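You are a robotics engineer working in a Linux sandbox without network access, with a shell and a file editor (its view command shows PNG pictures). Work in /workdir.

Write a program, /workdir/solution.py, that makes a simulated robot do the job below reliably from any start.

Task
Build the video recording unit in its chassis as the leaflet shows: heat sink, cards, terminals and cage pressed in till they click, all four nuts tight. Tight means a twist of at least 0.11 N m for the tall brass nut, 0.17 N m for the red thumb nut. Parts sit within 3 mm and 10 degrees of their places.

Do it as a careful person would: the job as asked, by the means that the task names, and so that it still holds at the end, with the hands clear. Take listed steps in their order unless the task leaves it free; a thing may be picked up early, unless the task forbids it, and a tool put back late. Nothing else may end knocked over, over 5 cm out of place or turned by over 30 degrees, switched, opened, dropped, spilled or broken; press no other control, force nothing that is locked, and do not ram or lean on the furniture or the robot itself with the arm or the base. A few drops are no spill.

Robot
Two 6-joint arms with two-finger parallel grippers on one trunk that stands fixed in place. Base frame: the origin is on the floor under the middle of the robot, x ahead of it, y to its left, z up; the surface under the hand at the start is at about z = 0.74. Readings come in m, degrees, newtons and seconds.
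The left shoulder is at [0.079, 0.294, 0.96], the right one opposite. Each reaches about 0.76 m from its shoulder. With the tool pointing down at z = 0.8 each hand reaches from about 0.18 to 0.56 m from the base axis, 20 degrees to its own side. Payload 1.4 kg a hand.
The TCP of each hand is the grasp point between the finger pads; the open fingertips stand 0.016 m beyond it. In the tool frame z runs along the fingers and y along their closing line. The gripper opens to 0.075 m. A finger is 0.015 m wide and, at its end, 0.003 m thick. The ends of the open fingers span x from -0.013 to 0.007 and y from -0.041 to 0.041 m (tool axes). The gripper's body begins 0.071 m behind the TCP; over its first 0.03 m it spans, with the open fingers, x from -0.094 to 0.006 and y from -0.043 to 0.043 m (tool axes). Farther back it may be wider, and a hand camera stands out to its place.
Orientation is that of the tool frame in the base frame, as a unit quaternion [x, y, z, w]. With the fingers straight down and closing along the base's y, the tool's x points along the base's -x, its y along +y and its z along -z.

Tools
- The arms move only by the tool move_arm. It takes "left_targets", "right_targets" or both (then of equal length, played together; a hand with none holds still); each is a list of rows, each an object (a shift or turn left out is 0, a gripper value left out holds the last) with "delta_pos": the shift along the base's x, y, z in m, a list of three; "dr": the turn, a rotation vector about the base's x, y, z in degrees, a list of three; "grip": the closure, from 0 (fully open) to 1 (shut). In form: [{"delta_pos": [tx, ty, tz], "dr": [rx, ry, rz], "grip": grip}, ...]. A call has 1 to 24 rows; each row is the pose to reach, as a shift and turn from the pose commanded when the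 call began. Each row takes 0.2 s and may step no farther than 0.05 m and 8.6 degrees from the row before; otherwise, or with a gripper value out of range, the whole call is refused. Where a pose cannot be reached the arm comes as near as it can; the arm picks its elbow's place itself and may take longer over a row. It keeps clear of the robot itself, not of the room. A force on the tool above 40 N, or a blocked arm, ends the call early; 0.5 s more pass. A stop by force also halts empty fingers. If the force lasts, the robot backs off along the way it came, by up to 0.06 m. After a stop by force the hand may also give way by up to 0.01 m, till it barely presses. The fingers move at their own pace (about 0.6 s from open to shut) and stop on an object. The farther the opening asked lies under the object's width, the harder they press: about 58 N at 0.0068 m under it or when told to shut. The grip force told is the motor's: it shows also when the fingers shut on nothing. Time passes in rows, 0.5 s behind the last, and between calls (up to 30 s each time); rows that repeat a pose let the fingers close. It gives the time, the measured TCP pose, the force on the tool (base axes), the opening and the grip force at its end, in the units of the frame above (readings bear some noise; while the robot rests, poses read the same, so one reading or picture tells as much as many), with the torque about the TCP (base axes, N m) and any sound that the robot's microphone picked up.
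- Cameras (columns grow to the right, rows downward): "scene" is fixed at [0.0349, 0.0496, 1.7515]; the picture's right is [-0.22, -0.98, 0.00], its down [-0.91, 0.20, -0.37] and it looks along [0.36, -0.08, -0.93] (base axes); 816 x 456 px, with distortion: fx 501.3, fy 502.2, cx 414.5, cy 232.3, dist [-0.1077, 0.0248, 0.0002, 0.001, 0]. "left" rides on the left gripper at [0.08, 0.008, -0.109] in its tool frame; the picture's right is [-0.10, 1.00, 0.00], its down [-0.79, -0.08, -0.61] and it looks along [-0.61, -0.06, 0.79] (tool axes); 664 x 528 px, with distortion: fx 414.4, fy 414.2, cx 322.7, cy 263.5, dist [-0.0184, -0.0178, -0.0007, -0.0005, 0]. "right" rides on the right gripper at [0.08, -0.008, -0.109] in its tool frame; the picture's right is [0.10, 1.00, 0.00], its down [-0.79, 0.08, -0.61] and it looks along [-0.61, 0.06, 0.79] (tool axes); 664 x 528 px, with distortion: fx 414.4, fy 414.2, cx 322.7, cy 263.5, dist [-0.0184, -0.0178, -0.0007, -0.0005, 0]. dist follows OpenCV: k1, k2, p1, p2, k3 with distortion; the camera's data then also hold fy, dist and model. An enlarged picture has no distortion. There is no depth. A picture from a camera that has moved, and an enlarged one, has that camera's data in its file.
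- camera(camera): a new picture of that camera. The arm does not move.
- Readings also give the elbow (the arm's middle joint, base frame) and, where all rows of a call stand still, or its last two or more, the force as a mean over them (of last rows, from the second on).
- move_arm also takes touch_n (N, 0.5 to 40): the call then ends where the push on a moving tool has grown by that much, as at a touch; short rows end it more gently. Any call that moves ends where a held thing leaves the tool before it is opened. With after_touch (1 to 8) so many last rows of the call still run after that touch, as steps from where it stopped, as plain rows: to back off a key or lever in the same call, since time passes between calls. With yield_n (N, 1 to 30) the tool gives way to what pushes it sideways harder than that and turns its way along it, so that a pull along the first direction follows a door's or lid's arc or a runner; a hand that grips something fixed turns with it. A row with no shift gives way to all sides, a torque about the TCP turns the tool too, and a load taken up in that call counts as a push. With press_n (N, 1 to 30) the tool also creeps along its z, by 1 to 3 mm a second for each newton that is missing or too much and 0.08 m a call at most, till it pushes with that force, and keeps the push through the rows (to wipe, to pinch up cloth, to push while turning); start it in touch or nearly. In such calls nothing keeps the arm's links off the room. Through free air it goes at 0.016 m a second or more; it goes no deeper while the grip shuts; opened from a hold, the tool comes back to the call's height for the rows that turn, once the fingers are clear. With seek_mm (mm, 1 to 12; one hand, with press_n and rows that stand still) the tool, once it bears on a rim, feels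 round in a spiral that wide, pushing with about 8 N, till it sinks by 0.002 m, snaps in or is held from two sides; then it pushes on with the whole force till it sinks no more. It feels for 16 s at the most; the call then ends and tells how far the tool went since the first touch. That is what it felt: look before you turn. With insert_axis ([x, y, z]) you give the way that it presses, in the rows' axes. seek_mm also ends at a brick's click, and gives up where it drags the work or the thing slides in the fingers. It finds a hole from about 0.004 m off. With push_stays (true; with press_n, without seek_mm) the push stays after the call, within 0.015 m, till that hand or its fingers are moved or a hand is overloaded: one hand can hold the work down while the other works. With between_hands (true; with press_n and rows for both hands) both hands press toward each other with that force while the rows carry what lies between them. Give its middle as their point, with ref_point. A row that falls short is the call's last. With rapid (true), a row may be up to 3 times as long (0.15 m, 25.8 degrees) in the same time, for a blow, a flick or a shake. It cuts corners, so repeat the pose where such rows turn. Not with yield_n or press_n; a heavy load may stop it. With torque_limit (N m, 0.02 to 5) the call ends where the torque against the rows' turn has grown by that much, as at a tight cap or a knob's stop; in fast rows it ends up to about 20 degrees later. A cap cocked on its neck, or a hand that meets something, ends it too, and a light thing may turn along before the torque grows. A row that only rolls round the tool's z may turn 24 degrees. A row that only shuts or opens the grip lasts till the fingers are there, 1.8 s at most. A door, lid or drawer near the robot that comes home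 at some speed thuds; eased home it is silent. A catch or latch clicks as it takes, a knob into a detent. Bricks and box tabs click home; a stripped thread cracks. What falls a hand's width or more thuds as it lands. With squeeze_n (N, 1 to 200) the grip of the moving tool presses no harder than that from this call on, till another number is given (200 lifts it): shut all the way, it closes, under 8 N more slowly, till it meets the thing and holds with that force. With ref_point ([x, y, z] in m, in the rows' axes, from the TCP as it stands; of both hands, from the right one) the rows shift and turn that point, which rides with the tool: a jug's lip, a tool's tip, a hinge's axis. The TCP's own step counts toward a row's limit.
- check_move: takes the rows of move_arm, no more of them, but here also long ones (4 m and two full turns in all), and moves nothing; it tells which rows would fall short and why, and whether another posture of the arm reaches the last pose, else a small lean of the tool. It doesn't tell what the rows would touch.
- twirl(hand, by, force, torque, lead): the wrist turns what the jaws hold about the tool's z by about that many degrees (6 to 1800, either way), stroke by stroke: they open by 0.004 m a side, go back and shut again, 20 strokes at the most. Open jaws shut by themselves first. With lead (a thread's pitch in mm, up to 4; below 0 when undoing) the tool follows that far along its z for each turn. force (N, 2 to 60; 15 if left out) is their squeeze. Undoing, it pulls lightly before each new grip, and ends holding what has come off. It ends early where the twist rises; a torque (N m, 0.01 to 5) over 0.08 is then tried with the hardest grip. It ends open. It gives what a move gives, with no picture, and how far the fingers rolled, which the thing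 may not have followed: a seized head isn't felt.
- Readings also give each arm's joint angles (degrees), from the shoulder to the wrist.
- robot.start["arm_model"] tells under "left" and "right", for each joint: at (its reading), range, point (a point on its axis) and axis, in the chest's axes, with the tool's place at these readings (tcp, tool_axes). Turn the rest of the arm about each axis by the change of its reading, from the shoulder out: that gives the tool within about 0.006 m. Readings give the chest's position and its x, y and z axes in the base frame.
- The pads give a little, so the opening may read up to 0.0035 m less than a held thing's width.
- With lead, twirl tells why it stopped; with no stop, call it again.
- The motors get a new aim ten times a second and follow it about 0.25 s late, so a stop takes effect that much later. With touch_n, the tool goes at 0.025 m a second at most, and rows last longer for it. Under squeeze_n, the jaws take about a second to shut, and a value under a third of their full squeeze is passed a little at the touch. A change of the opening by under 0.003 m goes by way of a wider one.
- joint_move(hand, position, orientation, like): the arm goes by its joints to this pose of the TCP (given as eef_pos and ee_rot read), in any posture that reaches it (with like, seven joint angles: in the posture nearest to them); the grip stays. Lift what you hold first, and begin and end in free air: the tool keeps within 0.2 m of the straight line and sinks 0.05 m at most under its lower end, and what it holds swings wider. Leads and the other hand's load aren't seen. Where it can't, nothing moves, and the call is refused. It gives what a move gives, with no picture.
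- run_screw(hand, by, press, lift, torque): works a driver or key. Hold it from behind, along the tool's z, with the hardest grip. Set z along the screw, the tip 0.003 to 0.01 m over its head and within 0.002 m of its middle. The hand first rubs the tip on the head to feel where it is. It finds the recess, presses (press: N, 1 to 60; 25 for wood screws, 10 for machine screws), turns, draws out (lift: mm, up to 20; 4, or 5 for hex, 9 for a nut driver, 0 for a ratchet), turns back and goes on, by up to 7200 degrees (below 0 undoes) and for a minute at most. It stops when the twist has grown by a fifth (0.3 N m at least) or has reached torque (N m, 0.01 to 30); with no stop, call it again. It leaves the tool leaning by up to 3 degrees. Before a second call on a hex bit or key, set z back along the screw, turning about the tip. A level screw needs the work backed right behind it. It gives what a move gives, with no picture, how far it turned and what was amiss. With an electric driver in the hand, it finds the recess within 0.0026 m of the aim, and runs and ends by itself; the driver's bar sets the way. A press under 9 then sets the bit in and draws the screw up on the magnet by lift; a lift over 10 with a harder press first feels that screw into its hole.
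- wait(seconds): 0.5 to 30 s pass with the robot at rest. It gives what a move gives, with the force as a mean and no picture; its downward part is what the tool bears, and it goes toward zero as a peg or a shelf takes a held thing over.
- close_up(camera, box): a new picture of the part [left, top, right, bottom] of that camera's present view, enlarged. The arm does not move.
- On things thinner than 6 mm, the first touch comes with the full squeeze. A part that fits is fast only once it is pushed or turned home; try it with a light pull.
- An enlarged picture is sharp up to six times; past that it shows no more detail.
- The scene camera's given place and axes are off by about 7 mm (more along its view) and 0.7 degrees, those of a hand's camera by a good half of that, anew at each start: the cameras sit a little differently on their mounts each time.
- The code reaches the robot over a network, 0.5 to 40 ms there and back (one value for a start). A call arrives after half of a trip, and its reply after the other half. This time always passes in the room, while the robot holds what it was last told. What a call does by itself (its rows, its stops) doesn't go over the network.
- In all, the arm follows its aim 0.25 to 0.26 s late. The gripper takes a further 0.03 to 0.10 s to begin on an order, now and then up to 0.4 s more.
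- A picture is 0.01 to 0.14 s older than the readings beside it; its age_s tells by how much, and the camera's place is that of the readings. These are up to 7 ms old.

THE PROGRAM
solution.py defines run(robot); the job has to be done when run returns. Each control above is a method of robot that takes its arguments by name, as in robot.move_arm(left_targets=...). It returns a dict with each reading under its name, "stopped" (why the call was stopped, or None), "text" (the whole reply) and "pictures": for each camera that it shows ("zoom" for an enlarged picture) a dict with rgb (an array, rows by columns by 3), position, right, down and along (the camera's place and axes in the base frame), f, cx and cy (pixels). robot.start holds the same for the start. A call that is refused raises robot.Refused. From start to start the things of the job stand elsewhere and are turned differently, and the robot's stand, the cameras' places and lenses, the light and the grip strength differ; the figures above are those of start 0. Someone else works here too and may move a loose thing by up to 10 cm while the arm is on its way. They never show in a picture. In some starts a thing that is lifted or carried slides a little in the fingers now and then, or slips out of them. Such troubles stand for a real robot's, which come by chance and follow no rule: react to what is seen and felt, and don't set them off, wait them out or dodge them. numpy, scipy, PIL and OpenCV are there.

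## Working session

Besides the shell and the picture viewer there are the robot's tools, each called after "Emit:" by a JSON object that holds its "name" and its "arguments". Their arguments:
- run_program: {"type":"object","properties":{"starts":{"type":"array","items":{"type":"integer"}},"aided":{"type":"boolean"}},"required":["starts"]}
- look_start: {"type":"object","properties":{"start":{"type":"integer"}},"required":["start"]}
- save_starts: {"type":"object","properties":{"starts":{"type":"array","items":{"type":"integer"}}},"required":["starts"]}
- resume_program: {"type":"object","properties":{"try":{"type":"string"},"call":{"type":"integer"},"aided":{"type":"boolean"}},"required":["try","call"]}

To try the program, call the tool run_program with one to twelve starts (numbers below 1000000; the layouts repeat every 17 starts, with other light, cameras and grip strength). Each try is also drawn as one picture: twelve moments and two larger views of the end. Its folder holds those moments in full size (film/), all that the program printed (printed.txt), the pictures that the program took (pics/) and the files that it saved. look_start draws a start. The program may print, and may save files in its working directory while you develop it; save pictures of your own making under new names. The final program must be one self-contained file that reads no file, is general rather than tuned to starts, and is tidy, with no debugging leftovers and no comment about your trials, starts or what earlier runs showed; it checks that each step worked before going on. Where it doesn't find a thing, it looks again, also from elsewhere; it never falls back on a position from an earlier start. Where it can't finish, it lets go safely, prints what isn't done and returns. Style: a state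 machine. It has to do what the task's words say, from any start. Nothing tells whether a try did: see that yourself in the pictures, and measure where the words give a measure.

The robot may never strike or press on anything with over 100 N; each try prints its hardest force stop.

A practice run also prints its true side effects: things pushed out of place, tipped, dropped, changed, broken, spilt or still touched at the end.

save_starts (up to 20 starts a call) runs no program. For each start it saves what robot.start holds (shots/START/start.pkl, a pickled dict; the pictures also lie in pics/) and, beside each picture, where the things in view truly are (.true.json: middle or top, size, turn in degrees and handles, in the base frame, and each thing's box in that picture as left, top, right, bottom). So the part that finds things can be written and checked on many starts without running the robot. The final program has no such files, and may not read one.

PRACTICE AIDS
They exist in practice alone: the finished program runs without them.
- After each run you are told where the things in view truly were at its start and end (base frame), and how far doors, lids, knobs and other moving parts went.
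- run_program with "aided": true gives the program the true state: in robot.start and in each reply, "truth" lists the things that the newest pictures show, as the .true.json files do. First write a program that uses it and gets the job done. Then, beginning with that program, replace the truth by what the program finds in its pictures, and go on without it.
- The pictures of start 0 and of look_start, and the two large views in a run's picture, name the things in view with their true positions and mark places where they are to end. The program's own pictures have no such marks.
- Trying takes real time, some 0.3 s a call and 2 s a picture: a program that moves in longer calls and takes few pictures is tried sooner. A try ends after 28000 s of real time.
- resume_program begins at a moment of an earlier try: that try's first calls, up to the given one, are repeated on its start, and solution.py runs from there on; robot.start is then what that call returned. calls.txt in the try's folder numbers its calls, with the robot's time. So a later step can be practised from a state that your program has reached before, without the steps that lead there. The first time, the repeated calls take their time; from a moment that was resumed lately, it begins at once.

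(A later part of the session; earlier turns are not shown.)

```bash
cd /workdir; cat src/a_geometry.py src/b_models.py
```

```text
"""Builds the video recording unit with two soft arms and their hand cameras.

Lengths are in millimetres and angles in degrees. The world frame has its origin on the mat under the middle of
the chassis. Every part is modelled as it sits in the finished unit, with its origin in the middle of its foot.
"""
import copy
import enum
import functools
import itertools

import cv2
import numpy as np
from scipy import sparse
from scipy.spatial import ConvexHull
from scipy.spatial.transform import Rotation

cv2.setNumThreads(1)

# ---------------------------------------------------------------------------------------------------- geometry

X, Y, Z = np.eye(3)
SIDES = {"left": 1, "right": -1}


def unit(v):
    return np.asarray(v, float) / max(np.linalg.norm(v), 1e-12)


def spin(vector):
    """Rotation matrix of a rotation vector in degrees."""
    return cv2.Rodrigues(np.radians(np.asarray(vector, float)))[0]


def spin_of(R):
    """Rotation vector in degrees of a rotation matrix."""
    return Rotation.from_matrix(R[:3, :3]).as_rotvec(degrees=True)


def angle(a, b):
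    return float(np.degrees(np.arccos(np.clip(unit(a) @ unit(b), -1, 1))))


def pose(p=(0, 0, 0), R=None):
    T = np.eye(4)
    T[:3, 3] = p
    if R is not None:
        T[:3, :3] = R
    return T


def inv(T):
    return pose(-T[:3, :3].T @ T[:3, 3], T[:3, :3].T)


def apply(T, points):
    return np.asarray(points) @ T[:3, :3].T + T[:3, 3]


def shifted(T, d):
    return pose(T[:3, 3] + d, T[:3, :3])


def turned(T, vector, about):
    """The pose T after a turn by a world rotation vector about a world point."""
    R = spin(vector)
    return pose(about + R @ (T[:3, 3] - about), R @ T[:3, :3])


def blend(A, B, s, point=(0, 0, 0)):
    """The pose a share s of the way from A to B, with the given point of the body moving straight."""
    R = spin(s * spin_of(B[:3, :3] @ A[:3, :3].T)) @ A[:3, :3]
    return pose((1 - s) * apply(A, point) + s * apply(B, point) - R @ point, R)


def gap(A, B, point=(0, 0, 0)):
    """Distance of a body point and angle between two poses."""
    return (float(np.linalg.norm(apply(A, point) - apply(B, point))),
            float(np.linalg.norm(spin_of(A[:3, :3] @ B[:3, :3].T))))


def swing(a, b):
    """The smallest rotation vector that turns direction a into direction b."""
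    axis = np.cross(a, b)
    if np.linalg.norm(axis) < 1e-9:
        axis = np.cross(a, X if abs(unit(a)[0]) < 0.9 else Y)
    return unit(axis) * angle(a, b)


class Solid:
    """A convex piece of a model, with the lines on it that a camera may see."""

    def __init__(self, corners, colour, lines=(), barrel=None):
        self.corners = np.array(corners, float)
        self.colour = colour
        self.lines = [np.array(line, float) for line in lines]
        self.barrel = barrel
        planes = ConvexHull(self.corners).equations
        self.planes = planes[np.sort(np.unique(planes.round(5) + 0.0, axis=0, return_index=True)[1])]

    def depth(self, points):
        """Signed distance of points from the solid, negative inside."""
        return (points @ self.planes[:, :3].T + self.planes[:, 3]).max(-1)

    def moved(self, T):
        return Solid(apply(T, self.corners), self.colour, [apply(T, line) for line in self.lines],
                     self.barrel and (apply(T, self.barrel[0]), self.barrel[1]))

    def ridges(self):
        """The straight edges of the hull."""
        on = np.abs(self.corners @ self.planes[:, :3].T + self.planes[:, 3]) < 1e-3
        return [self.corners[[i, j]] for i, j in itertools.combinations(range(len(on)), 2)
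                if (on[i] & on[j]).sum() >= 2]


def box(x, y, z, colour, drawn=True):
    corners = np.array(list(itertools.product(x, y, z)), float)
    lines = [corners[[i, i + bit]] for i in range(8) for bit in (1, 2, 4) if not i & bit]
    return Solid(corners, colour, lines if drawn else ())


def span(middle, length):
    return middle - length / 2, middle + length / 2


def ring(centre, radius, axis=2, count=32):
    a = np.linspace(0, 2 * np.pi, count + 1)
    return np.asarray(centre) + radius * np.roll(np.c_[0 * a, np.cos(a), np.sin(a)], axis, 1)


def barrel(foot, radius, length, colour, axis=2):
    ends = np.array([foot, foot + length * np.eye(3)[axis]], float)
    corners = np.vstack([ring(e, radius, axis, 12)[:-1] for e in ends])
    return Solid(corners, colour, [ring(e, radius, axis) for e in ends], (ends, radius))


def patch(x, y, z):
    """The outline of an upright or level rectangle; one of the three ranges is a single number."""
    corners = np.array(list(itertools.product(*map(np.atleast_1d, (x, y, z)))), float)
    return corners[[0, 1, 3, 2, 0]]


def socket(middle, opening, z, wall, chamfer, colour):
    """Four walls round an opening whose mouth is chamfered."""
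    section = [(0, z[0]), (wall, z[0]), (wall, z[1]), (chamfer, z[1]), (0, z[1] - chamfer)]
    solids = []
    for axis, sign in itertools.product((0, 1), (-1, 1)):
        def rail(out, height, extra):
            ends = np.tile([*middle, height], (2, 1)).astype(float)
            ends[:, axis] += sign * (opening[axis] / 2 + out)
            ends[:, 1 - axis] += span(0, opening[1 - axis] + 2 * extra)
            return ends

        lines = [rail(out, height, out) for out, height in section]
        lines += [np.array([lines[1][axis ^ (sign > 0)], lines[2][axis ^ (sign > 0)]])]
        solids.append(Solid(np.vstack([rail(*s, wall) for s in section]), colour, lines))
    return solids


def along(lines, step):
    """Evenly spaced points on polylines, with their tangents."""
    points, tangents = [np.zeros((0, 3))], [np.zeros((0, 3))]
    for line in lines:
        d = np.diff(line, axis=0)
        length = np.linalg.norm(d, axis=1)
        run = np.r_[0, np.cumsum(length)]
        count = max(int(round(run[-1] / step)), 1 if len(line) == 2 else 8)
        s = (np.arange(count) + 0.5) / count * run[-1]
        k = np.searchsorted(run, s) - 1
        tangents.append(d[k] / length[k, None])
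        points.append(line[k] + tangents[-1] * (s - run[k])[:, None])
    return np.vstack(points), np.vstack(tangents)


class Model:
    """A rigid thing made of convex solids, with marks (polylines) drawn and paints (solids) laid on it."""

    def __init__(self, solids, marks=(), step=1.5, halo=0.8, paints=()):
        self.solids, self.step, self.halo, self.paints = solids, step, halo, paints
        self.planes = np.vstack([s.planes for s in solids]).astype(np.float32)
        self.first = np.cumsum([0] + [len(s.planes) for s in solids])[:-1]
        self.corners = np.vstack([s.corners for s in solids])
        self.low, self.high = self.corners.min(0), self.corners.max(0)
        self.middle = (self.low + self.high) / 2
        self.radius = float(np.linalg.norm(self.corners - self.middle, axis=1).max())
        self.marks = marks
        self._edges = None

    def skin(self):
        """Points along all ridges."""
        return np.vstack([self.corners, along([r for s in self.solids for r in s.ridges()], 4.0)[0]])

    def balls(self):
        """The middle and the radius of each solid."""
        middles = [(s.corners.min(0) + s.corners.max(0)) / 2 for s in self.solids]
        return np.array(middles), np.array([np.linalg.norm(s.corners - m, axis=1).max() for s, m in zip(self.solids, middles)])

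    def depths(self, points):
        points = np.asarray(points, np.float32)
        return np.maximum.reduceat(points @ self.planes[:, :3].T + self.planes[:, 3], self.first, axis=1)

    def depth(self, points):
        return self.depths(points).min(1)

    def edges(self):
        """Points and tangents on the creases, colour borders and marks."""
        if self._edges is None:
            p, t = along([line for s in self.solids for line in s.lines], self.step)
            u = np.cross(t, np.where(np.abs(t[:, 2:]) > 0.9, X, Z))
            u /= np.linalg.norm(u, axis=1, keepdims=True)
            v = np.cross(t, u)
            colours = np.unique([s.colour for s in self.solids], return_inverse=True)[1]
            around = []
            for a, b in ((1, 1), (1, -1), (-1, -1), (-1, 1)):
                d = self.depths(p + 0.45 * (a * u + b * v))
                around.append(np.where(d.min(1) < 0, colours[d.argmin(1)], -1))
            around = np.array(around)
            flush = ((around == np.roll(around, 1, 0)).sum(0) == 2) & ((around < 0).sum(0) == 2)
            keep = (around < 0).any(0) & ~flush
            keep &= self._first_of_its_place(p)
            mp, mt = along(self.marks, self.step)
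            self._edges = np.vstack([p[keep], mp]), np.vstack([t[keep], mt])
        return self._edges

    @staticmethod
    def _first_of_its_place(points):
        keep = np.zeros(len(points), bool)
        keep[np.unique(points.round(1) + 0.0, axis=0, return_index=True)[1]] = True
        return keep

    def outline(self, eye):
        """The edges, with the flanks of round solids as seen from the eye (model frame)."""
        lines = []
        for s in self.solids:
            if s.barrel:
                ends, radius = s.barrel
                side = radius * unit(np.cross(ends[1] - ends[0], eye - ends[0]))
                lines += [ends + side, ends - side]
        p, t = along(lines, self.step)
        return np.vstack([self.edges()[0], p]), np.vstack([self.edges()[1], t])

    def entry(self, eye, points, grow=0.0):
        """For each ray from the eye to a point and each solid: the share of the way at which it enters (or inf)."""
        start = (self.planes[:, :3] @ eye + self.planes[:, 3] - grow).astype(np.float32)
        rate = np.asarray(points - eye, np.float32) @ self.planes[:, :3].T
        with np.errstate(divide="ignore", invalid="ignore"):
            cross = -start / rate
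        enter = np.maximum.reduceat(np.where(rate < 0, cross, 0), self.first, axis=1)
        leave = np.minimum.reduceat(np.where(rate >= 0, cross, np.inf), self.first, axis=1)
        return np.where(enter < leave, enter, np.inf)

    def hides(self, eye, points, grow=-0.12):
        return self.entry(eye, points, grow).min(1) < 1

    def colours_seen(self, eye, points):
        """The colour at which each ray from the eye through a point meets the model; empty where it misses."""
        entries = self.entry(eye, points)
        share = entries.min(1)
        names = np.array([s.colour for s in self.solids], "U8")[entries.argmin(1)]
        hits = eye + np.minimum(share, 9)[:, None] * (points - eye)
        for paint in self.paints:
            names[paint.depth(hits) < 0] = paint.colour
        return np.where(np.isfinite(share), names, "")

# ------------------------------------------------------------------------------------------------------ models

TABLE_Z, TABLE_FRONT = -10.0, -295.0
MAT = ((-254.3, 92.9), (-325.8, 291.5))
FLOOR_Z, BOARD_Z, PCB = 5.0, 9.0, 1.6
BOARD_AT = np.array([10.0, 35.0, BOARD_Z])
STUDS = ((30.0, -5.0), (-24.0, 75.0))
STUD_TOP = 20.2
POSTS = ((53.0, -24.5), (-53.0, -24.5))
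SHOULDER_Z, POST_TOP = 82.0, 93.0
LID_HEIGHT, LID_WALL = 67.0, 2.0


def at(x, y, z):
    return np.array([x, y, z], float)


def block(middle, size, z, colour, drawn=True):
    return box(span(middle[0], size[0]), span(middle[1], size[1]), z, colour, drawn)


def fence(middle, size, wall, z, colour):
    """Four plain walls of the given outer size."""
    (x, y), (a, b) = middle, size
    return [solid for s in (-0.5, 0.5) for solid in (block((x + s * (a - wall), y), (wall, b), z, colour),
                                                     block((x, y + s * (b - wall)), (a - 2 * wall, wall), z, colour))]


def chassis_solids():
    floor = (FLOOR_Z, BOARD_Z)
    solids = [block((0, 0), (125, 185), (0, FLOOR_Z), "grey")]
    solids += fence((0, 0), (130, 190), 2.5, (0, 24.5), "black") + fence((0, 0), (146, 206), 7.7, (0, 6), "wood")
    for x, y in STUDS:
        solids += [barrel(at(x, y, FLOOR_Z), 3.8, 4, "brass"), barrel(at(x, y, BOARD_Z), 1.9, 10, "brass")]
    for x, y in POSTS:
        solids += [barrel(at(x, y, FLOOR_Z), 4.35, SHOULDER_Z - FLOOR_Z, "steel"),
                   barrel(at(x, y, SHOULDER_Z), 2.45, POST_TOP - SHOULDER_Z, "steel")]
    for x, y in ((50, 79), (48, 41), (6, 35), (-30, -9), (-30, 29)):
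        solids.append(barrel(at(x, y, FLOOR_Z), 3.8, floor[1] - floor[0], "black"))
    for s in (-1, 1):
        solids += [block((0, -60 + 29.1 * s), (60, 2.6), (FLOOR_Z, 15), "black"),
                   block((56.15 * s, -60), (2.6, 40), (FLOOR_Z, 15), "black")]
    solids += socket((-48, 40), (11.8, 41.7), (FLOOR_Z, 19.5), 2.1, 1.7, "black")
    return solids + socket((-58, 40), (4.4, 41.7), (FLOOR_Z, 19.2), 2.1, 1.7, "black")


HOLDERS = {
    "power card": ((-170, 262.8), (43.8, 3.8), 10), "terminal a": ((-170, 202.8), (8.6, 24.5), 5),
    "terminal b": ((-170, 137.8), (8.6, 24.5), 5), "coin cell": ((-170, 77.8), (21.8, 5), 10),
    "fan": ((-132, 17.8), (11.8, 41.8), 6), "filter": ((-195, 17.8), (4.8, 41.8), 14),
    "memory card": ((-75, 167.8), (3.8, 55.8), 10), "disk a": ((-160, -157.2), (101.8, 16.8), 9.5),
    "disk b": ((-160, -222.2), (101.8, 16.8), 9.5)}


def holder_solids():
    solids = [block((32, y), (70, 6), (0, 7.7), "wood") for y in (199.8, 259.8)]
    for middle, opening, height in HOLDERS.values():
        solids += fence(middle, np.add(opening, 9.2), 4.6, (0, height), "wood")
    return solids


def board_model():
    def slot(middle, outer, top, colour):
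        return socket(middle, np.subtract(outer, 5.2), (PCB, top), 2.6, 1.5, colour)

    solids = [block((0, 0), (94, 108), (0, PCB), "pcb"), block((-4, 4), (24, 24), (PCB, 2.5), "steel"),
              block((-3, -24), (7.5, 12), (PCB, 14.7), "yellow")]
    solids += [block((x, -24), (5.25, 12), (PCB, 14.7), "black") for x in (-9.375, 3.375)]
    solids += slot((-38, -8), (8.4, 60.4), 8.7, "white") + slot((10, 42), (48.4, 8.4), 8.6, "black")
    solids += slot((-16, -40), (26, 9), 8.7, "black") + slot((-4, 4), (38.2, 38.2), 4.6, "black")
    solids += slot((36, 22), (11.3, 27.4), 7.4, "green") + slot((36, -10), (11.3, 27.4), 7.4, "green")
    chips = ((41, 46, 6, 6), (39, -42, 8, 10), (22, 12, 6, 10), (22, -6, 6, 8), (16, -22, 6, 8), (16, 29.5, 10, 7),
             (0, 29.5, 6, 7), (-16, 29.5, 8, 7), (-28, -0.5, 4, 19), (-38, -46, 10, 6))
    solids += [block(c[:2], c[2:], (PCB, 2.05), "black") for c in chips]
    return Model(solids, [ring(at(x, y, BOARD_Z + PCB) - BOARD_AT, r) for x, y in STUDS for r in (2.6, 5.1)])


def terminal_model():
    places = 4.52 * np.arange(-2, 3)
    return Model([block((0, 0), (9.85, 23.8), (6, 18.1), "green"), block((0, 0), (6, 22), (0, 6), "green")],
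                 [ring(at(0, y, 18.2), 1.5, 2, 16) for y in places]
                 + [patch(x, span(y, 2.8), (8.2, 12.2)) for y in places for x in (-5, 5)], 0.6,
                 paints=[barrel(at(0, y, 17.5), 1.5, 1, "steel") for y in places]
                 + [block((0, y), (11, 2.8), (8.2, 12.2), "black") for y in places])


def cage_model():
    solids = [block((0, 0), (108, 54), (0, 2.3), "teal"), block((0, 0), (44, 3.8), (2.3, 40), "teal")]
    return Model(solids + [s for y in (-16, 16) for s in socket((0, y), (102.2, 16.6), (2.3, 22), 2.8, 1.5, "teal")])


def lid_model():
    under = LID_HEIGHT - LID_WALL
    solids = fence((0, 0), (137, 197), LID_WALL, (0, under), "black")
    solids += [block((0, 0), (137, 197), (under, LID_HEIGHT), "black")]
    solids += [block((5.8 * k, 0), (2.8, 90), (LID_HEIGHT, 83), "steel") for k in range(-2, 3)]
    return Model(solids, [ring(at(x, y, LID_HEIGHT), 3) for x, y in POSTS], 2.0)


CHASSIS = Model(chassis_solids(), step=2.0)
FIXTURES = Model(holder_solids())
KIT = Model(CHASSIS.solids + FIXTURES.solids + [box(*MAT, (TABLE_Z, 0), "mat")], step=2.0)
SURROUNDINGS = Model([box((-55, 300), (312, 700), (TABLE_Z, 55), "tray"), box((-270, 90), (-700, -352), (TABLE_Z, 45), "tray"),
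                      box((95, 400), (-700, -300), (TABLE_Z, 40), "cloth"),
                      Solid([(x, y, z) for x, z in ((100, TABLE_Z), (175, 260), (260, TABLE_Z)) for y in (-200, 200)], "paper")])
TRUNK = Model([box((-200, 165), (-380, 380), (500, 860), "trunk")]
              + [barrel(at(60, y, 500), 78, 530, "trunk") for y in (-300, 300)])
TRUNK_SEEN = Model([box((-200, 138), (-360, 360), (700, 835), "trunk")])
MODELS = {
    "board": board_model(),
    "brass nut": Model([barrel(at(0, 0, 0), 5.5, 13, "brass"), barrel(at(0, 0, 13), 7.75, 9, "brass")],
                       [ring(at(0, 0, z), 2.35) for z in (0, 22)], 0.6),
    "coin cell": Model([barrel(at(0, -1.6, 10), 10, 3.2, "steel", 1)], step=0.7),
    "heat sink": Model([block((0, 0), (32, 32), (0, 4.3), "steel")]
                       + [block((0, 30 * (k / 7 - 0.5)), (32, 2), (4.3, 18.3), "steel") for k in range(8)], step=1.0),
    "power card": Model([block((0, 0), (42, 2), (0, 32), "red"), block((0, 0), (16, 10), (10.8, 28.8), "yellow")]
                        + [block((x, 0), (6, 4.7), (10.8, 28.8), "black") for x in (-15, 15)], step=0.7),
    "memory card": Model([block((0, 0), (2, 54), (0, 28), "blue")]
                         + [block((0, 12.7 * (k - 1.5)), (4.4, 10), (10, 25), "black") for k in range(4)], step=1.0),
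    "terminal": terminal_model(),
    "fan": Model([block((0, 0), (9.5, 39.7), (0.15, 39.85), "black")],
                 [ring(at(x, 0, 20), r, 0) for x in (-4.85, 4.85) for r in (7.8, 18.5)], 1.0,
                 paints=[barrel(at(-6, 0, 20), 7.8, 12, "white", 0)]),
    "filter": Model([block((0, 0), (3, 40), (0, 56), "blue")], [patch(x, span(0, 34.5), (3, 42)) for x in (-1.5, 1.5)], 1.0,
                    paints=[block((0, 0), (4, 34.5), (3, 42), "steel")]),
    "cage": cage_model(),
    "disk": Model([block((0, 0), (100, 15), (0, 70), "black")], paints=[block((0, 0), (94, 16), (3, 67), "label")]),
    "lid": lid_model(),
    "red nut": Model([barrel(at(0, 0, 0), 5.8, 5, "red"), barrel(at(0, 0, 5), 11.8, 9, "red")],
                     [ring(at(0, 0, z), 2.85) for z in (0, 14)], 0.6)}

# The finger's sections from its tip back: z, the x of its slanted edge and its thickness.
FINGER = ((16, -5.2, 2.8), (0.5, -18.7, 5.4), (-11, -31.5, 7.4), (-34, -60, 17), (-47, -94, 23.5), (-68, -94, 23.5))
FINGER_FRONT, WIDEST = 6.0, 75.0


def finger_solids(width):
    return [Solid([(x, sign * (width / 2 + y), z) for z, back, thick in pair for x in (FINGER_FRONT, back) for y in (0, thick)],
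                  "hand") for sign in (-1, 1) for pair in zip(FINGER, FINGER[1:])]


def body_solids(side):
    eye = 8 * SIDES[side]
    cube = at(86, eye, -116) + np.array(list(itertools.product((-11.5, 11.5), repeat=3))) @ spin(37.6 * Y)
    return [box((-94, 6), (-43, 43), (-86, -56), "hand"), box((-94, -70), (-20, 20), (-112, -86), "hand"),
            barrel(at(-44, 0, -205), 30, 120, "hand"), box((-15, 80), span(eye, 11), (-122, -110), "hand"),
            Solid(cube, "hand")]


@functools.lru_cache(64)
def hand_cover(width):
    """What the hand hides from its own camera."""
    return Model(finger_solids(width) + [box((-94, 6), (-43 - width / 4, 43 + width / 4), (-86, -54), "hand")], halo=1.0)


def finger_outlines(width):
    """The lines that bound both fingers in the picture of their own camera."""
    lines = ([(-5.13, 0, 16), (-18.66, 0, 0.5), (-38.18, 1.96, -17), (-60.14, 0.16, -34)],
             [(6, 2.81, 15.36), (6, 7.41, -11.11), (6, 16.43, -33)], [(6, 2, 16), (6, 0, 16), (-5.13, 0, 16)])
    marks = [(np.array(line) + width / 2 * Y) * (1, sign, 1) for line in lines for sign in (-1, 1)]
    return Model([box((-1, 1), (-1, 1), (40, 41), "hand", False)], marks, 0.8)
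```

```bash
cd /workdir; cat src/c_vision.py src/d_kinematics.py src/e_world.py
```

```text
# ------------------------------------------------------------------------------------------------------ vision

EDGE_CONTRAST = 0.02
DIRECTIONS = 8
HAND_SIZE, HAND_FOCUS, HAND_CENTRE = np.array([664, 528]), 414.4, np.array([322.7, 263.5])


# Each colour is a mixture: weight, then mean and spread of red less green, blue less green and brightness.
# All are logarithms, taken relative to the mat as the same camera shows it.
PALETTE = {
    "mat": [(1, 0, 0, -.02, .04, .03, .2)],
    "table": [(1, .56, -.03, .06, .04, .05, .22)],
    "wood": [(.25, .35, -.13, -.64, .14, .09, .44), (.75, .54, -.08, -.02, .04, .05, .32)],
    "green": [(.41, -.08, -.31, -.85, .14, .06, .34), (.59, -.03, -.21, 0, .06, .07, .24)],
    "pcb": [(.19, .08, .03, -.29, .13, .09, .45), (.81, -.31, -.2, -.54, .12, .06, .25)],
    "brass": [(.17, .76, -1.04, -.95, .07, .25, .29), (.44, .62, -.78, -.46, .04, .1, .34),
              (.07, .47, -.53, .46, .07, .11, .21), (.32, .25, -.89, -.96, .09, .19, .25)],
    "yellow": [(.79, .53, -.72, .14, .03, .2, .28), (.21, .67, -.86, -.86, .11, .18, .36)],
    "red": [(.29, .99, .21, .08, .2, .03, .24), (.26, 1.13, -.05, -.93, .24, .07, .34), (.45, 1.43, .13, -.33, .1, .05, .23)],
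    "teal": [(.3, -.33, .11, -1.08, .09, .06, .29), (.39, -.57, .26, -1.24, .12, .05, .33), (.31, -.21, .26, -.22, .17, .03, .28)],
    "blue": [(1, 0, .63, -.47, .13, .14, .38)],
    "steel": [(.16, .52, -.07, -.39, .06, .08, .31), (.62, .35, .2, -.13, .04, .05, .57), (.22, .14, .03, -.34, .15, .05, .3)],
    "black": [(.4, .29, .08, -1.09, .15, .09, .48), (.6, .37, .24, -.57, .03, .04, .31)],
    "white": [(1, .34, .15, .08, .06, .06, .44)],
    "label": [(.73, .31, .08, -.27, .1, .07, .29), (.13, .53, .13, -.55, .1, .21, .34), (.14, 1, .69, -.92, .1, .09, .23)]}
COLOURS = list(PALETTE)
TINT_LOW, TINT_STEP, TINT_BINS = np.float32([-1, -1.8, -2.2]), np.float32([0.04, 0.04, 0.25]), (75, 80, 14)
COLOUR_WEIGHT = 0.1


def shades(rgb):
    return np.log(np.asarray(rgb, np.float32) + 10)


@functools.cache
def odds_table():
    """For each tint and each colour: how much likelier the tint is for that colour than for the ground (-1 to 1)."""
    tints = TINT_LOW + TINT_STEP * (np.indices(TINT_BINS).reshape(3, -1).T + 0.5)
    chances = []
    for parts in map(np.array, PALETTE.values()):
        spread = np.hypot(parts[:, 4:], (0.03, 0.03, 0.1))
        far = (((tints[:, None] - parts[:, 1:4]) / spread) ** 2).sum(2)
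        chances.append((1 + far / 6) ** -4.5 @ (parts[:, 0] / spread.prod(1)))
    chances = np.array(chances).T + 0.1
    plain = chances[:, :3] @ (0.5, 0.3, 0.1) + 0.1 * chances[:, 3:].mean(1)
    return np.tanh(0.35 * np.log(chances / plain[:, None])).astype(np.float32)


def colour_odds(rgb, white):
    x = shades(rgb) - np.float32(white)
    tints = np.stack([x[..., 0] - x[..., 1], x[..., 2] - x[..., 1], x.mean(-1)], -1)
    bins = np.clip((tints - TINT_LOW) / TINT_STEP, 0, np.subtract(TINT_BINS, 1)).astype(np.int32)
    return odds_table()[np.ravel_multi_index(np.moveaxis(bins, -1, 0), TINT_BINS)]


def edge_strength(J, direction):
    """How clearly each pixel of a structure tensor lies on an edge whose normal has that angle (radians)."""
    across = J @ np.float32([np.cos(direction) ** 2, np.sin(2 * direction), np.sin(direction) ** 2])
    return across / (across + (2 * EDGE_CONTRAST) ** 2) * (across / (J[..., 0] + J[..., 2] + 1e-9)) ** 3


class View:
    """A pinhole picture. T is the pose of its camera in whatever frame the caller works in."""

    def __init__(self, picture, T=None):
        self.rgb = picture["rgb"]
        self.f, self.centre = picture["f"], np.array([picture["cx"], picture["cy"]])
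        if "dist" in picture:
            given, wanted = (np.array([[self.f, 0, self.centre[0]], [0, fy, self.centre[1]], [0, 0, 1]])
                             for fy in (picture["fy"], self.f))
            maps = cv2.initUndistortRectifyMap(given, np.asarray(picture["dist"]), None, wanted,
                                               self.rgb.shape[1::-1], cv2.CV_32FC1)
            self.rgb = cv2.remap(self.rgb, *maps, cv2.INTER_CUBIC, borderMode=cv2.BORDER_REPLICATE)
        self.size = np.array(self.rgb.shape[1::-1])
        self.told = pose(1000 * np.asarray(picture["position"]), Rotation.from_matrix(
            np.array([picture["right"], picture["down"], picture["along"]]).T).as_matrix())
        self.T = self.told if T is None else T
        self._tensors, self._planes = {}, {}

    def pixels(self, points):
        q = apply(inv(self.T), points)
        return self.centre + self.f * q[..., :2] / np.maximum(q[..., 2:], 1.0)

    def inside(self, pixels, margin=3):
        return ((pixels > margin) & (pixels < self.size - 1 - margin)).all(-1)

    def rays(self, pixels):
        d = (np.asarray(pixels, float) - self.centre) / self.f
        return np.concatenate([d, np.ones_like(d[..., :1])], -1) @ self.T[:3, :3].T

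    def on_level(self, pixels, z):
        d = self.rays(pixels)
        return self.T[:3, 3] + d * (z - self.T[2, 3]) / np.minimum(d[..., 2:], -0.05)

    def redrawn(self, R, f, size):
        """The picture as a camera in the same place would show it, with other axes, focal length and size."""
        other = copy.copy(self)
        other.T, other.f, other.size = pose(self.T[:3, 3], R), f, np.array([size, size])
        other.centre, other._tensors, other._planes = (other.size - 1) / 2, {}, {}
        source, target = (np.array([[v.f, 0, v.centre[0]], [0, v.f, v.centre[1]], [0, 0, 1]]) @ v.T[:3, :3].T
                          for v in (self, other))
        other.rgb = cv2.warpPerspective(cv2.GaussianBlur(self.rgb, (0, 0), max(0.4 * self.f / f, 0.3)),
                                        target @ np.linalg.inv(source), (size, size), borderMode=cv2.BORDER_REPLICATE)
        return other

    def smooth(self):
        return cv2.blur(self.rgb, (3, 3))

    def tensor(self, level):
        """The colour structure tensor of the picture, halved so many times."""
        if level not in self._tensors:
            image = np.log(self.rgb.astype(np.float32) + 25)
            for _ in range(level):
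                image = cv2.pyrDown(image)
            image = cv2.GaussianBlur(image, (0, 0), 0.8 if level == 0 else 0.4)
            gx, gy = (cv2.Scharr(image, cv2.CV_32F, *d, scale=1 / 32) for d in ((1, 0), (0, 1)))
            self._tensors[level] = np.dstack([(a * b).mean(2) for a, b in ((gx, gx), (gx, gy), (gy, gy))])
        return self._tensors[level]

    def edge_planes(self, level):
        """For each of some directions, how much more a pixel is an edge with that normal than its surroundings."""
        if level not in self._planes:
            planes = [edge_strength(self.tensor(level), k * np.pi / DIRECTIONS) for k in range(DIRECTIONS)]
            self._planes[level] = np.array([p - 0.5 * cv2.blur(p, (9, 9)) for p in planes])
        return self._planes[level]

    def crossings(self, pixels, normals, reach):
        """Edges met along each normal within reach pixels: their offsets and their strengths (0 to 1)."""
        level = int(np.clip(np.log2(max(reach, 1) / 6), 0, 3))
        scale = 2 ** level
        steps = np.arange(-np.ceil(reach / scale) - 1, np.ceil(reach / scale) + 1.1, 0.7)
        grid = (pixels[:, None] / scale + steps[:, None] * normals[:, None]).astype(np.float32)
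        J = cv2.remap(self.tensor(level), grid[..., 0], grid[..., 1], cv2.INTER_CUBIC)
        nx, ny = normals[:, :1], normals[:, 1:]
        across = np.maximum(J[..., 0] * nx * nx + 2 * J[..., 1] * nx * ny + J[..., 2] * ny * ny, 1e-10)
        share = np.clip(across / (np.abs(J[..., 0] + J[..., 2]) + 1e-9), 0, 1)
        g = np.log(across)
        before, here, after = g[:, :-2], g[:, 1:-1], g[:, 2:]
        strength = (across / (across + EDGE_CONTRAST ** 2) * share ** 4)[:, 1:-1]
        strength = np.where((here > before) & (here >= after), strength, 0)
        offset = steps[1:-1] + 0.35 * np.clip((after - before) / np.maximum(2 * here - before - after, 1e-6), -1, 1)
        best = np.argsort(-strength, axis=1)[:, :5]
        return scale * np.take_along_axis(offset, best, 1), np.take_along_axis(strength, best, 1)


def seen_edges(model, T, view, covers=(), most=600):
    """The model's edge points and tangents (model frame) that show in a view. covers: (model, pose) in front."""
    eye = apply(inv(T), view.T[:3, 3])
    p, t = model.outline(eye)
    sight = (p - eye) / np.linalg.norm(p - eye, axis=1, keepdims=True)
    keep = view.inside(view.pixels(apply(T, p))) & (np.abs((sight * t).sum(1)) < 0.97)
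    keep &= apply(inv(view.T) @ T, p)[:, 2] > 20
    p, t = p[keep], t[keep]
    if len(p) > 3 * most:
        pick = np.random.default_rng(0).permutation(len(p))[:3 * most]
        p, t = p[pick], t[pick]
    for other, where in [(model, T), *covers]:
        if len(p):
            local = inv(where) @ T
            keep = ~other.hides(apply(local, eye), apply(local, p), -0.12 if other is model else other.halo)
            p, t = p[keep], t[keep]
    return p, t


def image_normals(view, points, tangents):
    here = view.pixels(points)
    d = view.pixels(points + 0.1 * tangents) - here
    return here, d[:, ::-1] * (1, -1) / (np.linalg.norm(d, axis=1, keepdims=True) + 1e-12)


def pixel_rates(view, points, normals, about):
    """How far each point moves along its image normal for a shift (mm) and a turn (degrees) about a point."""
    q = apply(inv(view.T), points)
    g = view.f / q[:, 2:] * np.c_[normals, -(normals * q[:, :2]).sum(1) / q[:, 2]] @ view.T[:3, :3].T
    return np.c_[g, np.radians(np.cross(points - about, g))]


def nearest_crossing(offsets, strengths, now, sigma):
    """Soft choice among the edges met: the way still to go, and how much it counts."""
    w = strengths * np.exp(-0.5 * ((offsets - now[:, None]) / sigma) ** 2)
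    total = w.sum(1)
    return (w * offsets).sum(1) / (total + 1e-9) - now, total / (total + 0.3)


def trust(shift, turn):
    """Information matrix of a pose known to so many mm and degrees (numbers or triples)."""
    return np.diag(1 / np.r_[np.broadcast_to(shift, 3), np.broadcast_to(turn, 3)].astype(float) ** 2)


class Fit:
    """A pose, the share of the model's edges found there, their number and the information on the pose:
    in all, and from the pictures alone."""

    def __init__(self, T, score=0.0, count=0, info=None, seen=None):
        self.T, self.score, self.count, self.info, self.seen = T, score, count, info, seen


def fit(model, views, T, prior, blurs=(2.0, 1.0, 0.5, 0.25), covers=(), about=None, anchor=None, most=600):
    """Pulls a model onto the edges in the views, from far (blurs, in mm) to near.

    prior is the information on the pose anchor (T if none), for shifts of and turns about the point about.
    """
    anchor = T if anchor is None else anchor
    local = model.middle if about is None else apply(inv(T), about)
    result = Fit(T, info=prior)
    for blur in blurs:
        groups = []
        for view in views:
            p, t = seen_edges(model, T, view, covers, most)
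            if len(p) > 3:
                world = apply(T, p)
                pixels, normals = image_normals(view, world, t @ T[:3, :3].T)
                sigma = max(blur * view.f / np.median(apply(inv(view.T), world)[:, 2]), 0.7)
                groups.append((view, p, pixels, normals, sigma, view.crossings(pixels, normals, 3 * sigma)))
        if not groups:
            return Fit(T, info=prior)
        for _ in range(5):
            centre = apply(T, local)
            off = np.r_[centre - apply(anchor, local), spin_of(T[:3, :3] @ anchor[:3, :3].T)]
            H, b, found = prior.copy(), -prior @ off, []
            for view, p, pixels, normals, sigma, (offsets, strengths) in groups:
                world = apply(T, p)
                now = ((view.pixels(world) - pixels) * normals).sum(1)
                way, weight = nearest_crossing(offsets, strengths, now, sigma)
                J = pixel_rates(view, world, normals, centre)
                w = weight / (1.5 * sigma) ** 2 * min(1.0, 150 / len(p))
                H += J.T @ (J * w[:, None])
                b += J.T @ (w * way)
                found.append((strengths * np.exp(-0.5 * ((offsets - now[:, None]) / (1.3 * sigma)) ** 2)).max(1))
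            step = 1.3 * np.linalg.solve(H, b)
            T = shifted(turned(T, step[3:], centre), step[:3])
        found = np.concatenate(found)
        result = Fit(T, float(found.mean()), len(found), H, H - prior)
    return result


def slide(model, view, poses, reach, cell, covers=(), most=250):
    """Slides each pose across the picture by up to reach mm, in steps of about cell mm: [(score, pose)], best first."""
    depth = apply(inv(view.T) @ poses[0], model.middle)[2]
    level = int(np.clip(np.round(np.log2(cell * view.f / depth)), 0, 4))
    scale = 2 ** level
    r = int(np.ceil(reach * view.f / depth / scale))
    planes = np.pad(view.edge_planes(level), ((0, 0), (r + 1, r + 1), (r + 1, r + 1)))
    windows = np.lib.stride_tricks.sliding_window_view(planes, (2 * r + 1, 2 * r + 1), (1, 2))
    results = []
    for T in poses:
        p, t = seen_edges(model, T, view, covers, most)
        if len(p) < 12:
            continue
        pixels, normals = image_normals(view, apply(T, p), t @ T[:3, :3].T)
        direction = np.round(np.arctan2(normals[:, 1], normals[:, 0]) / np.pi * DIRECTIONS).astype(int) % DIRECTIONS
        u, v = np.round(pixels / scale).astype(int).T + 1
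        weight = np.bincount(direction)[direction] ** -0.4
        scores = np.tensordot((weight / weight.sum()).astype(np.float32), windows[direction, v, u], 1)
        dv, du = np.unravel_index(scores.argmax(), scores.shape)
        way = view.T[:3, :3] @ [du - r, dv - r, 0] * scale * np.median(apply(inv(view.T) @ T, p)[:, 2]) / view.f
        results.append((float(scores.max()), shifted(T, way)))
    return sorted(results, key=lambda item: -item[0])

# -------------------------------------------------------------------------------------------------- kinematics

SHOULDER, SHOULDER_OUT, UPPER, FORE, WRIST = np.array([60.0, 300.0, 960.0]), 20.0, 264.0, 252.24, 74.0
FLANGE = np.array([-44.0, 0.0, -166.3])
JOINT_LOW = np.array([-115.0, -80.0, 16.0, -69.0, -82.0, -112.0])
JOINT_HIGH = np.array([115.0, 110.0, 145.0, 97.0, 82.0, 112.0])
DOWN = np.diag([-1.0, 1.0, -1.0])


def chain(side, q):
    """The tool's pose and each joint's point and axis (base frame) for joint angles: waist, shoulder, elbow,
    wrist pitch, wrist yaw and roll."""
    q = np.radians(q)
    out, across = np.array([np.cos(q[0]), np.sin(q[0]), 0]), np.array([-np.sin(q[0]), np.cos(q[0]), 0])
    lean = np.cumsum(q[1:4])[:, None]
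    links = np.sin(lean) * out + np.cos(lean) * Z
    base = SHOULDER * (1, SIDES[side], 1)
    points = np.cumsum([base, SHOULDER_OUT * out, *(links * [[UPPER], [FORE], [WRIST]]), 0 * Z], axis=0)
    hinge = np.cos(lean[2]) * out - np.sin(lean[2]) * Z
    z, sideways = np.cos(q[4]) * links[2] + np.sin(q[4]) * across, np.cos(q[4]) * across - np.sin(q[4]) * links[2]
    R = np.array([np.cos(q[5]) * hinge + np.sin(q[5]) * sideways, np.cos(q[5]) * sideways - np.sin(q[5]) * hinge, z]).T
    return pose(points[4] - R @ FLANGE, R), points, np.array([Z, across, across, across, -hinge, z])


def joints(side, T):
    """Joint angles for tool poses (base frame; one or a stack). Out of reach, the elbow's angle is 0."""
    x, z = T[..., :3, 0], T[..., :3, 2]
    w = T[..., :3, 3] + T[..., :3, :3] @ FLANGE - SHOULDER * (1, SIDES[side], 1)
    waist = np.arctan2(w[..., 1], w[..., 0])
    c, s = np.cos(waist), np.sin(waist)
    yaw = np.arcsin(np.clip(c * z[..., 1] - s * z[..., 0], -1, 1))
    lean = np.arctan2(c * z[..., 0] + s * z[..., 1], z[..., 2]) % (2 * np.pi)
    u = np.hypot(w[..., 0], w[..., 1]) - SHOULDER_OUT - WRIST * np.sin(lean)
    v = w[..., 2] - WRIST * np.cos(lean)
    elbow = np.arccos(np.clip((u * u + v * v - UPPER ** 2 - FORE ** 2) / (2 * UPPER * FORE), -1, 1))
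    shoulder = np.arctan2(u, v) - np.arctan2(FORE * np.sin(elbow), UPPER + FORE * np.cos(elbow))
    x_out, x_across = c * x[..., 0] + s * x[..., 1], c * x[..., 1] - s * x[..., 0]
    roll = np.arctan2(np.cos(yaw) * x_across - np.sin(yaw) * (np.sin(lean) * x_out + np.cos(lean) * x[..., 2]),
                      np.cos(lean) * x_out - np.sin(lean) * x[..., 2])
    return np.degrees(np.stack([waist, shoulder, elbow, lean - shoulder - elbow, yaw, roll], -1))


def leeway(q):
    """Degrees by which the joint nearest to its limit stays inside it."""
    return np.minimum(q - JOINT_LOW, JOINT_HIGH - q).min(-1)


def jacobian(side, q, point=None):
    """Shift (mm) of the TCP or another point of the tool, and turn (degrees), for a degree of each joint."""
    T, points, axes = chain(side, q)
    return np.vstack([np.radians(np.cross(axes, (T[:3, 3] if point is None else point) - points)).T, axes.T])

# ------------------------------------------------------------------------------------------------- free space

GRID_LOW, GRID_SIZE = np.array([-620, -700]), np.array([960, 1400])
RINGS = (0, 1, 2, 3, 5, 8, 12, 18)
HERE = np.eye(4)


def stamp(heights, model, T):
    """Raises a height map (tenths of a mm, one cell for each mm) to the top of a model."""
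    for solid in model.solids:
        corners = apply(T, solid.corners)[:, :2] - GRID_LOW
        low, high = (np.clip(np.round(v).astype(int), 0, GRID_SIZE) for v in (corners.min(0), corners.max(0) + 1))
        x, y = np.ogrid[low[0]:high[0], low[1]:high[1]]
        top, bottom = np.full((x.size, y.size), 1e3), -1e3
        for a, b, c, d in solid.planes @ inv(T):
            level = -(a * (x + GRID_LOW[0]) + b * (y + GRID_LOW[1]) + d - 0.3 * np.hypot(a, b))
            if c >= -1e-6:
                top = np.minimum(top, level / max(c, 1e-6))
            else:
                bottom = np.maximum(bottom, level / c)
        window = heights[low[0]:high[0], low[1]:high[1]]
        window[:] = np.maximum(window, np.where(top > bottom, 10 * top, -1e4))


@functools.cache
def bare_heights():
    heights = np.full(GRID_SIZE, 10 * TABLE_Z, np.int16)
    heights[:int(TABLE_FRONT) - GRID_LOW[0] - 15] = -2000
    stamp(heights, KIT, HERE)
    stamp(heights, SURROUNDINGS, HERE)
    return heights


def ground(points):
    """The height of the mat or the table at these places."""
    x, y = np.asarray(points)[..., 0], np.asarray(points)[..., 1]
    return np.where((x > MAT[0][0]) & (x < MAT[0][1]) & (y > MAT[1][0]) & (y < MAT[1][1]), 0.0, TABLE_Z)


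class Relief:
    """The highest thing within each of some distances from every place on the table."""

    def __init__(self, things=()):
        heights = bare_heights().copy()
        for model, T in things:
            stamp(heights, model, T)
        levels = [heights]
        for r in range(1, RINGS[-1] + 1):
            heights = cv2.dilate(heights, cv2.getStructuringElement((cv2.MORPH_CROSS, cv2.MORPH_RECT)[r % 2], (3, 3)))
            if r in RINGS:
                levels.append(heights)
        self.levels = cv2.merge(levels).reshape(-1, len(RINGS))

    @staticmethod
    def cells(points):
        x, y = (np.clip(points[..., k] + (0.5 - GRID_LOW[k]), 0, GRID_SIZE[k] - 1).astype(np.int32) for k in (0, 1))
        return x * GRID_SIZE[1] + y

    def height(self, points, ring=0):
        return self.levels[self.cells(points), ring] / 10

    def clearance(self, points):
        """How far points are from the nearest thing, up to the widest ring; negative under a surface."""
        over = points[..., 2:].astype(np.float32) - np.float32(0.1) * self.levels.take(self.cells(points), 0)
        nearest = np.minimum(over[..., 0], RINGS[-1])
        for k in range(1, len(RINGS)):
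            nearest = np.minimum(nearest, np.maximum(over[..., k], RINGS[k - 1] + 0.5))
        return nearest

    def room(self, poses, shell):
        """The least clearance, beyond their allowances, of a shell's points at each of a stack of poses."""
        result = [np.zeros(0)]
        count = max(60000 // len(shell), 1)
        for k in range(0, len(poses), count):
            T = np.asarray(poses[k:k + count], np.float32)
            points = shell[:, :3] @ T[:, :3, :3].transpose(0, 2, 1) + T[:, None, :3, 3]
            result.append((self.clearance(points) - shell[:, 3]).min(1))
        return np.concatenate(result)

    def shows(self, eye, points):
        """Whether points are in plain sight from the eye."""
        way = eye - points
        probes = points + np.arange(12, 160, 7)[:, None, None] * way
        return (self.height(probes, 2) < probes[..., 2]).all(0)


def surface(solids, spacing):
    """Points spread over the faces of solids."""
    points = []
    for solid in solids:
        for a, b, c in solid.corners[ConvexHull(solid.corners).simplices]:
            n = int(2 * max(np.linalg.norm(b - a), np.linalg.norm(c - a)) / spacing) + 1
            u, v = np.array([(i, j) for i in range(n + 1) for j in range(n + 1 - i)]).T[..., None] / n
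            points.append(a + u * (b - a) + v * (c - a))
    ridges = along([ridge for solid in solids for ridge in solid.ridges()], spacing)[0]
    points = np.vstack([ridges, *points])
    first = np.unique(np.floor(points / spacing), axis=0, return_index=True)[1]
    return np.vstack([solid.corners for solid in solids] + [points[first]])


def shell_of(points, allowance):
    return np.c_[points, np.broadcast_to(allowance, len(points))].astype(np.float32)


@functools.cache
def hand_parts(side, rough):
    """Points on one finger and on the rest of the hand, each with the clearance that it needs at the least."""
    finger, body = finger_solids(0)[len(FINGER) - 1:], body_solids(side)
    if rough:
        points = [np.unique(np.vstack([s.corners for s in solids]), axis=0) for solids in (finger[:4], body[:1] + body[3:])]
        points[0] = np.vstack([points[0], along([r for s in finger[:4] for r in s.ridges() if np.ptp(r[:, 2]) > 1], 9)[0]])
    else:
        points = [np.vstack([surface(finger[:2], 3), surface(finger[2:], 7)]), surface(body, 9)]
    return [shell_of(p, np.interp(-p[:, 2], (-16, 0, 15, 60, 200), (0, 0.3, 1.5, 3.5, 6))) for p in points]


def hand_shell(side, width, rough=False):
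    finger, body = hand_parts(side, rough)
    finger = finger + np.float32([0, width / 2, 0, 0])
    return np.vstack([finger, finger * np.float32([1, -1, 1, 1]), body])
```

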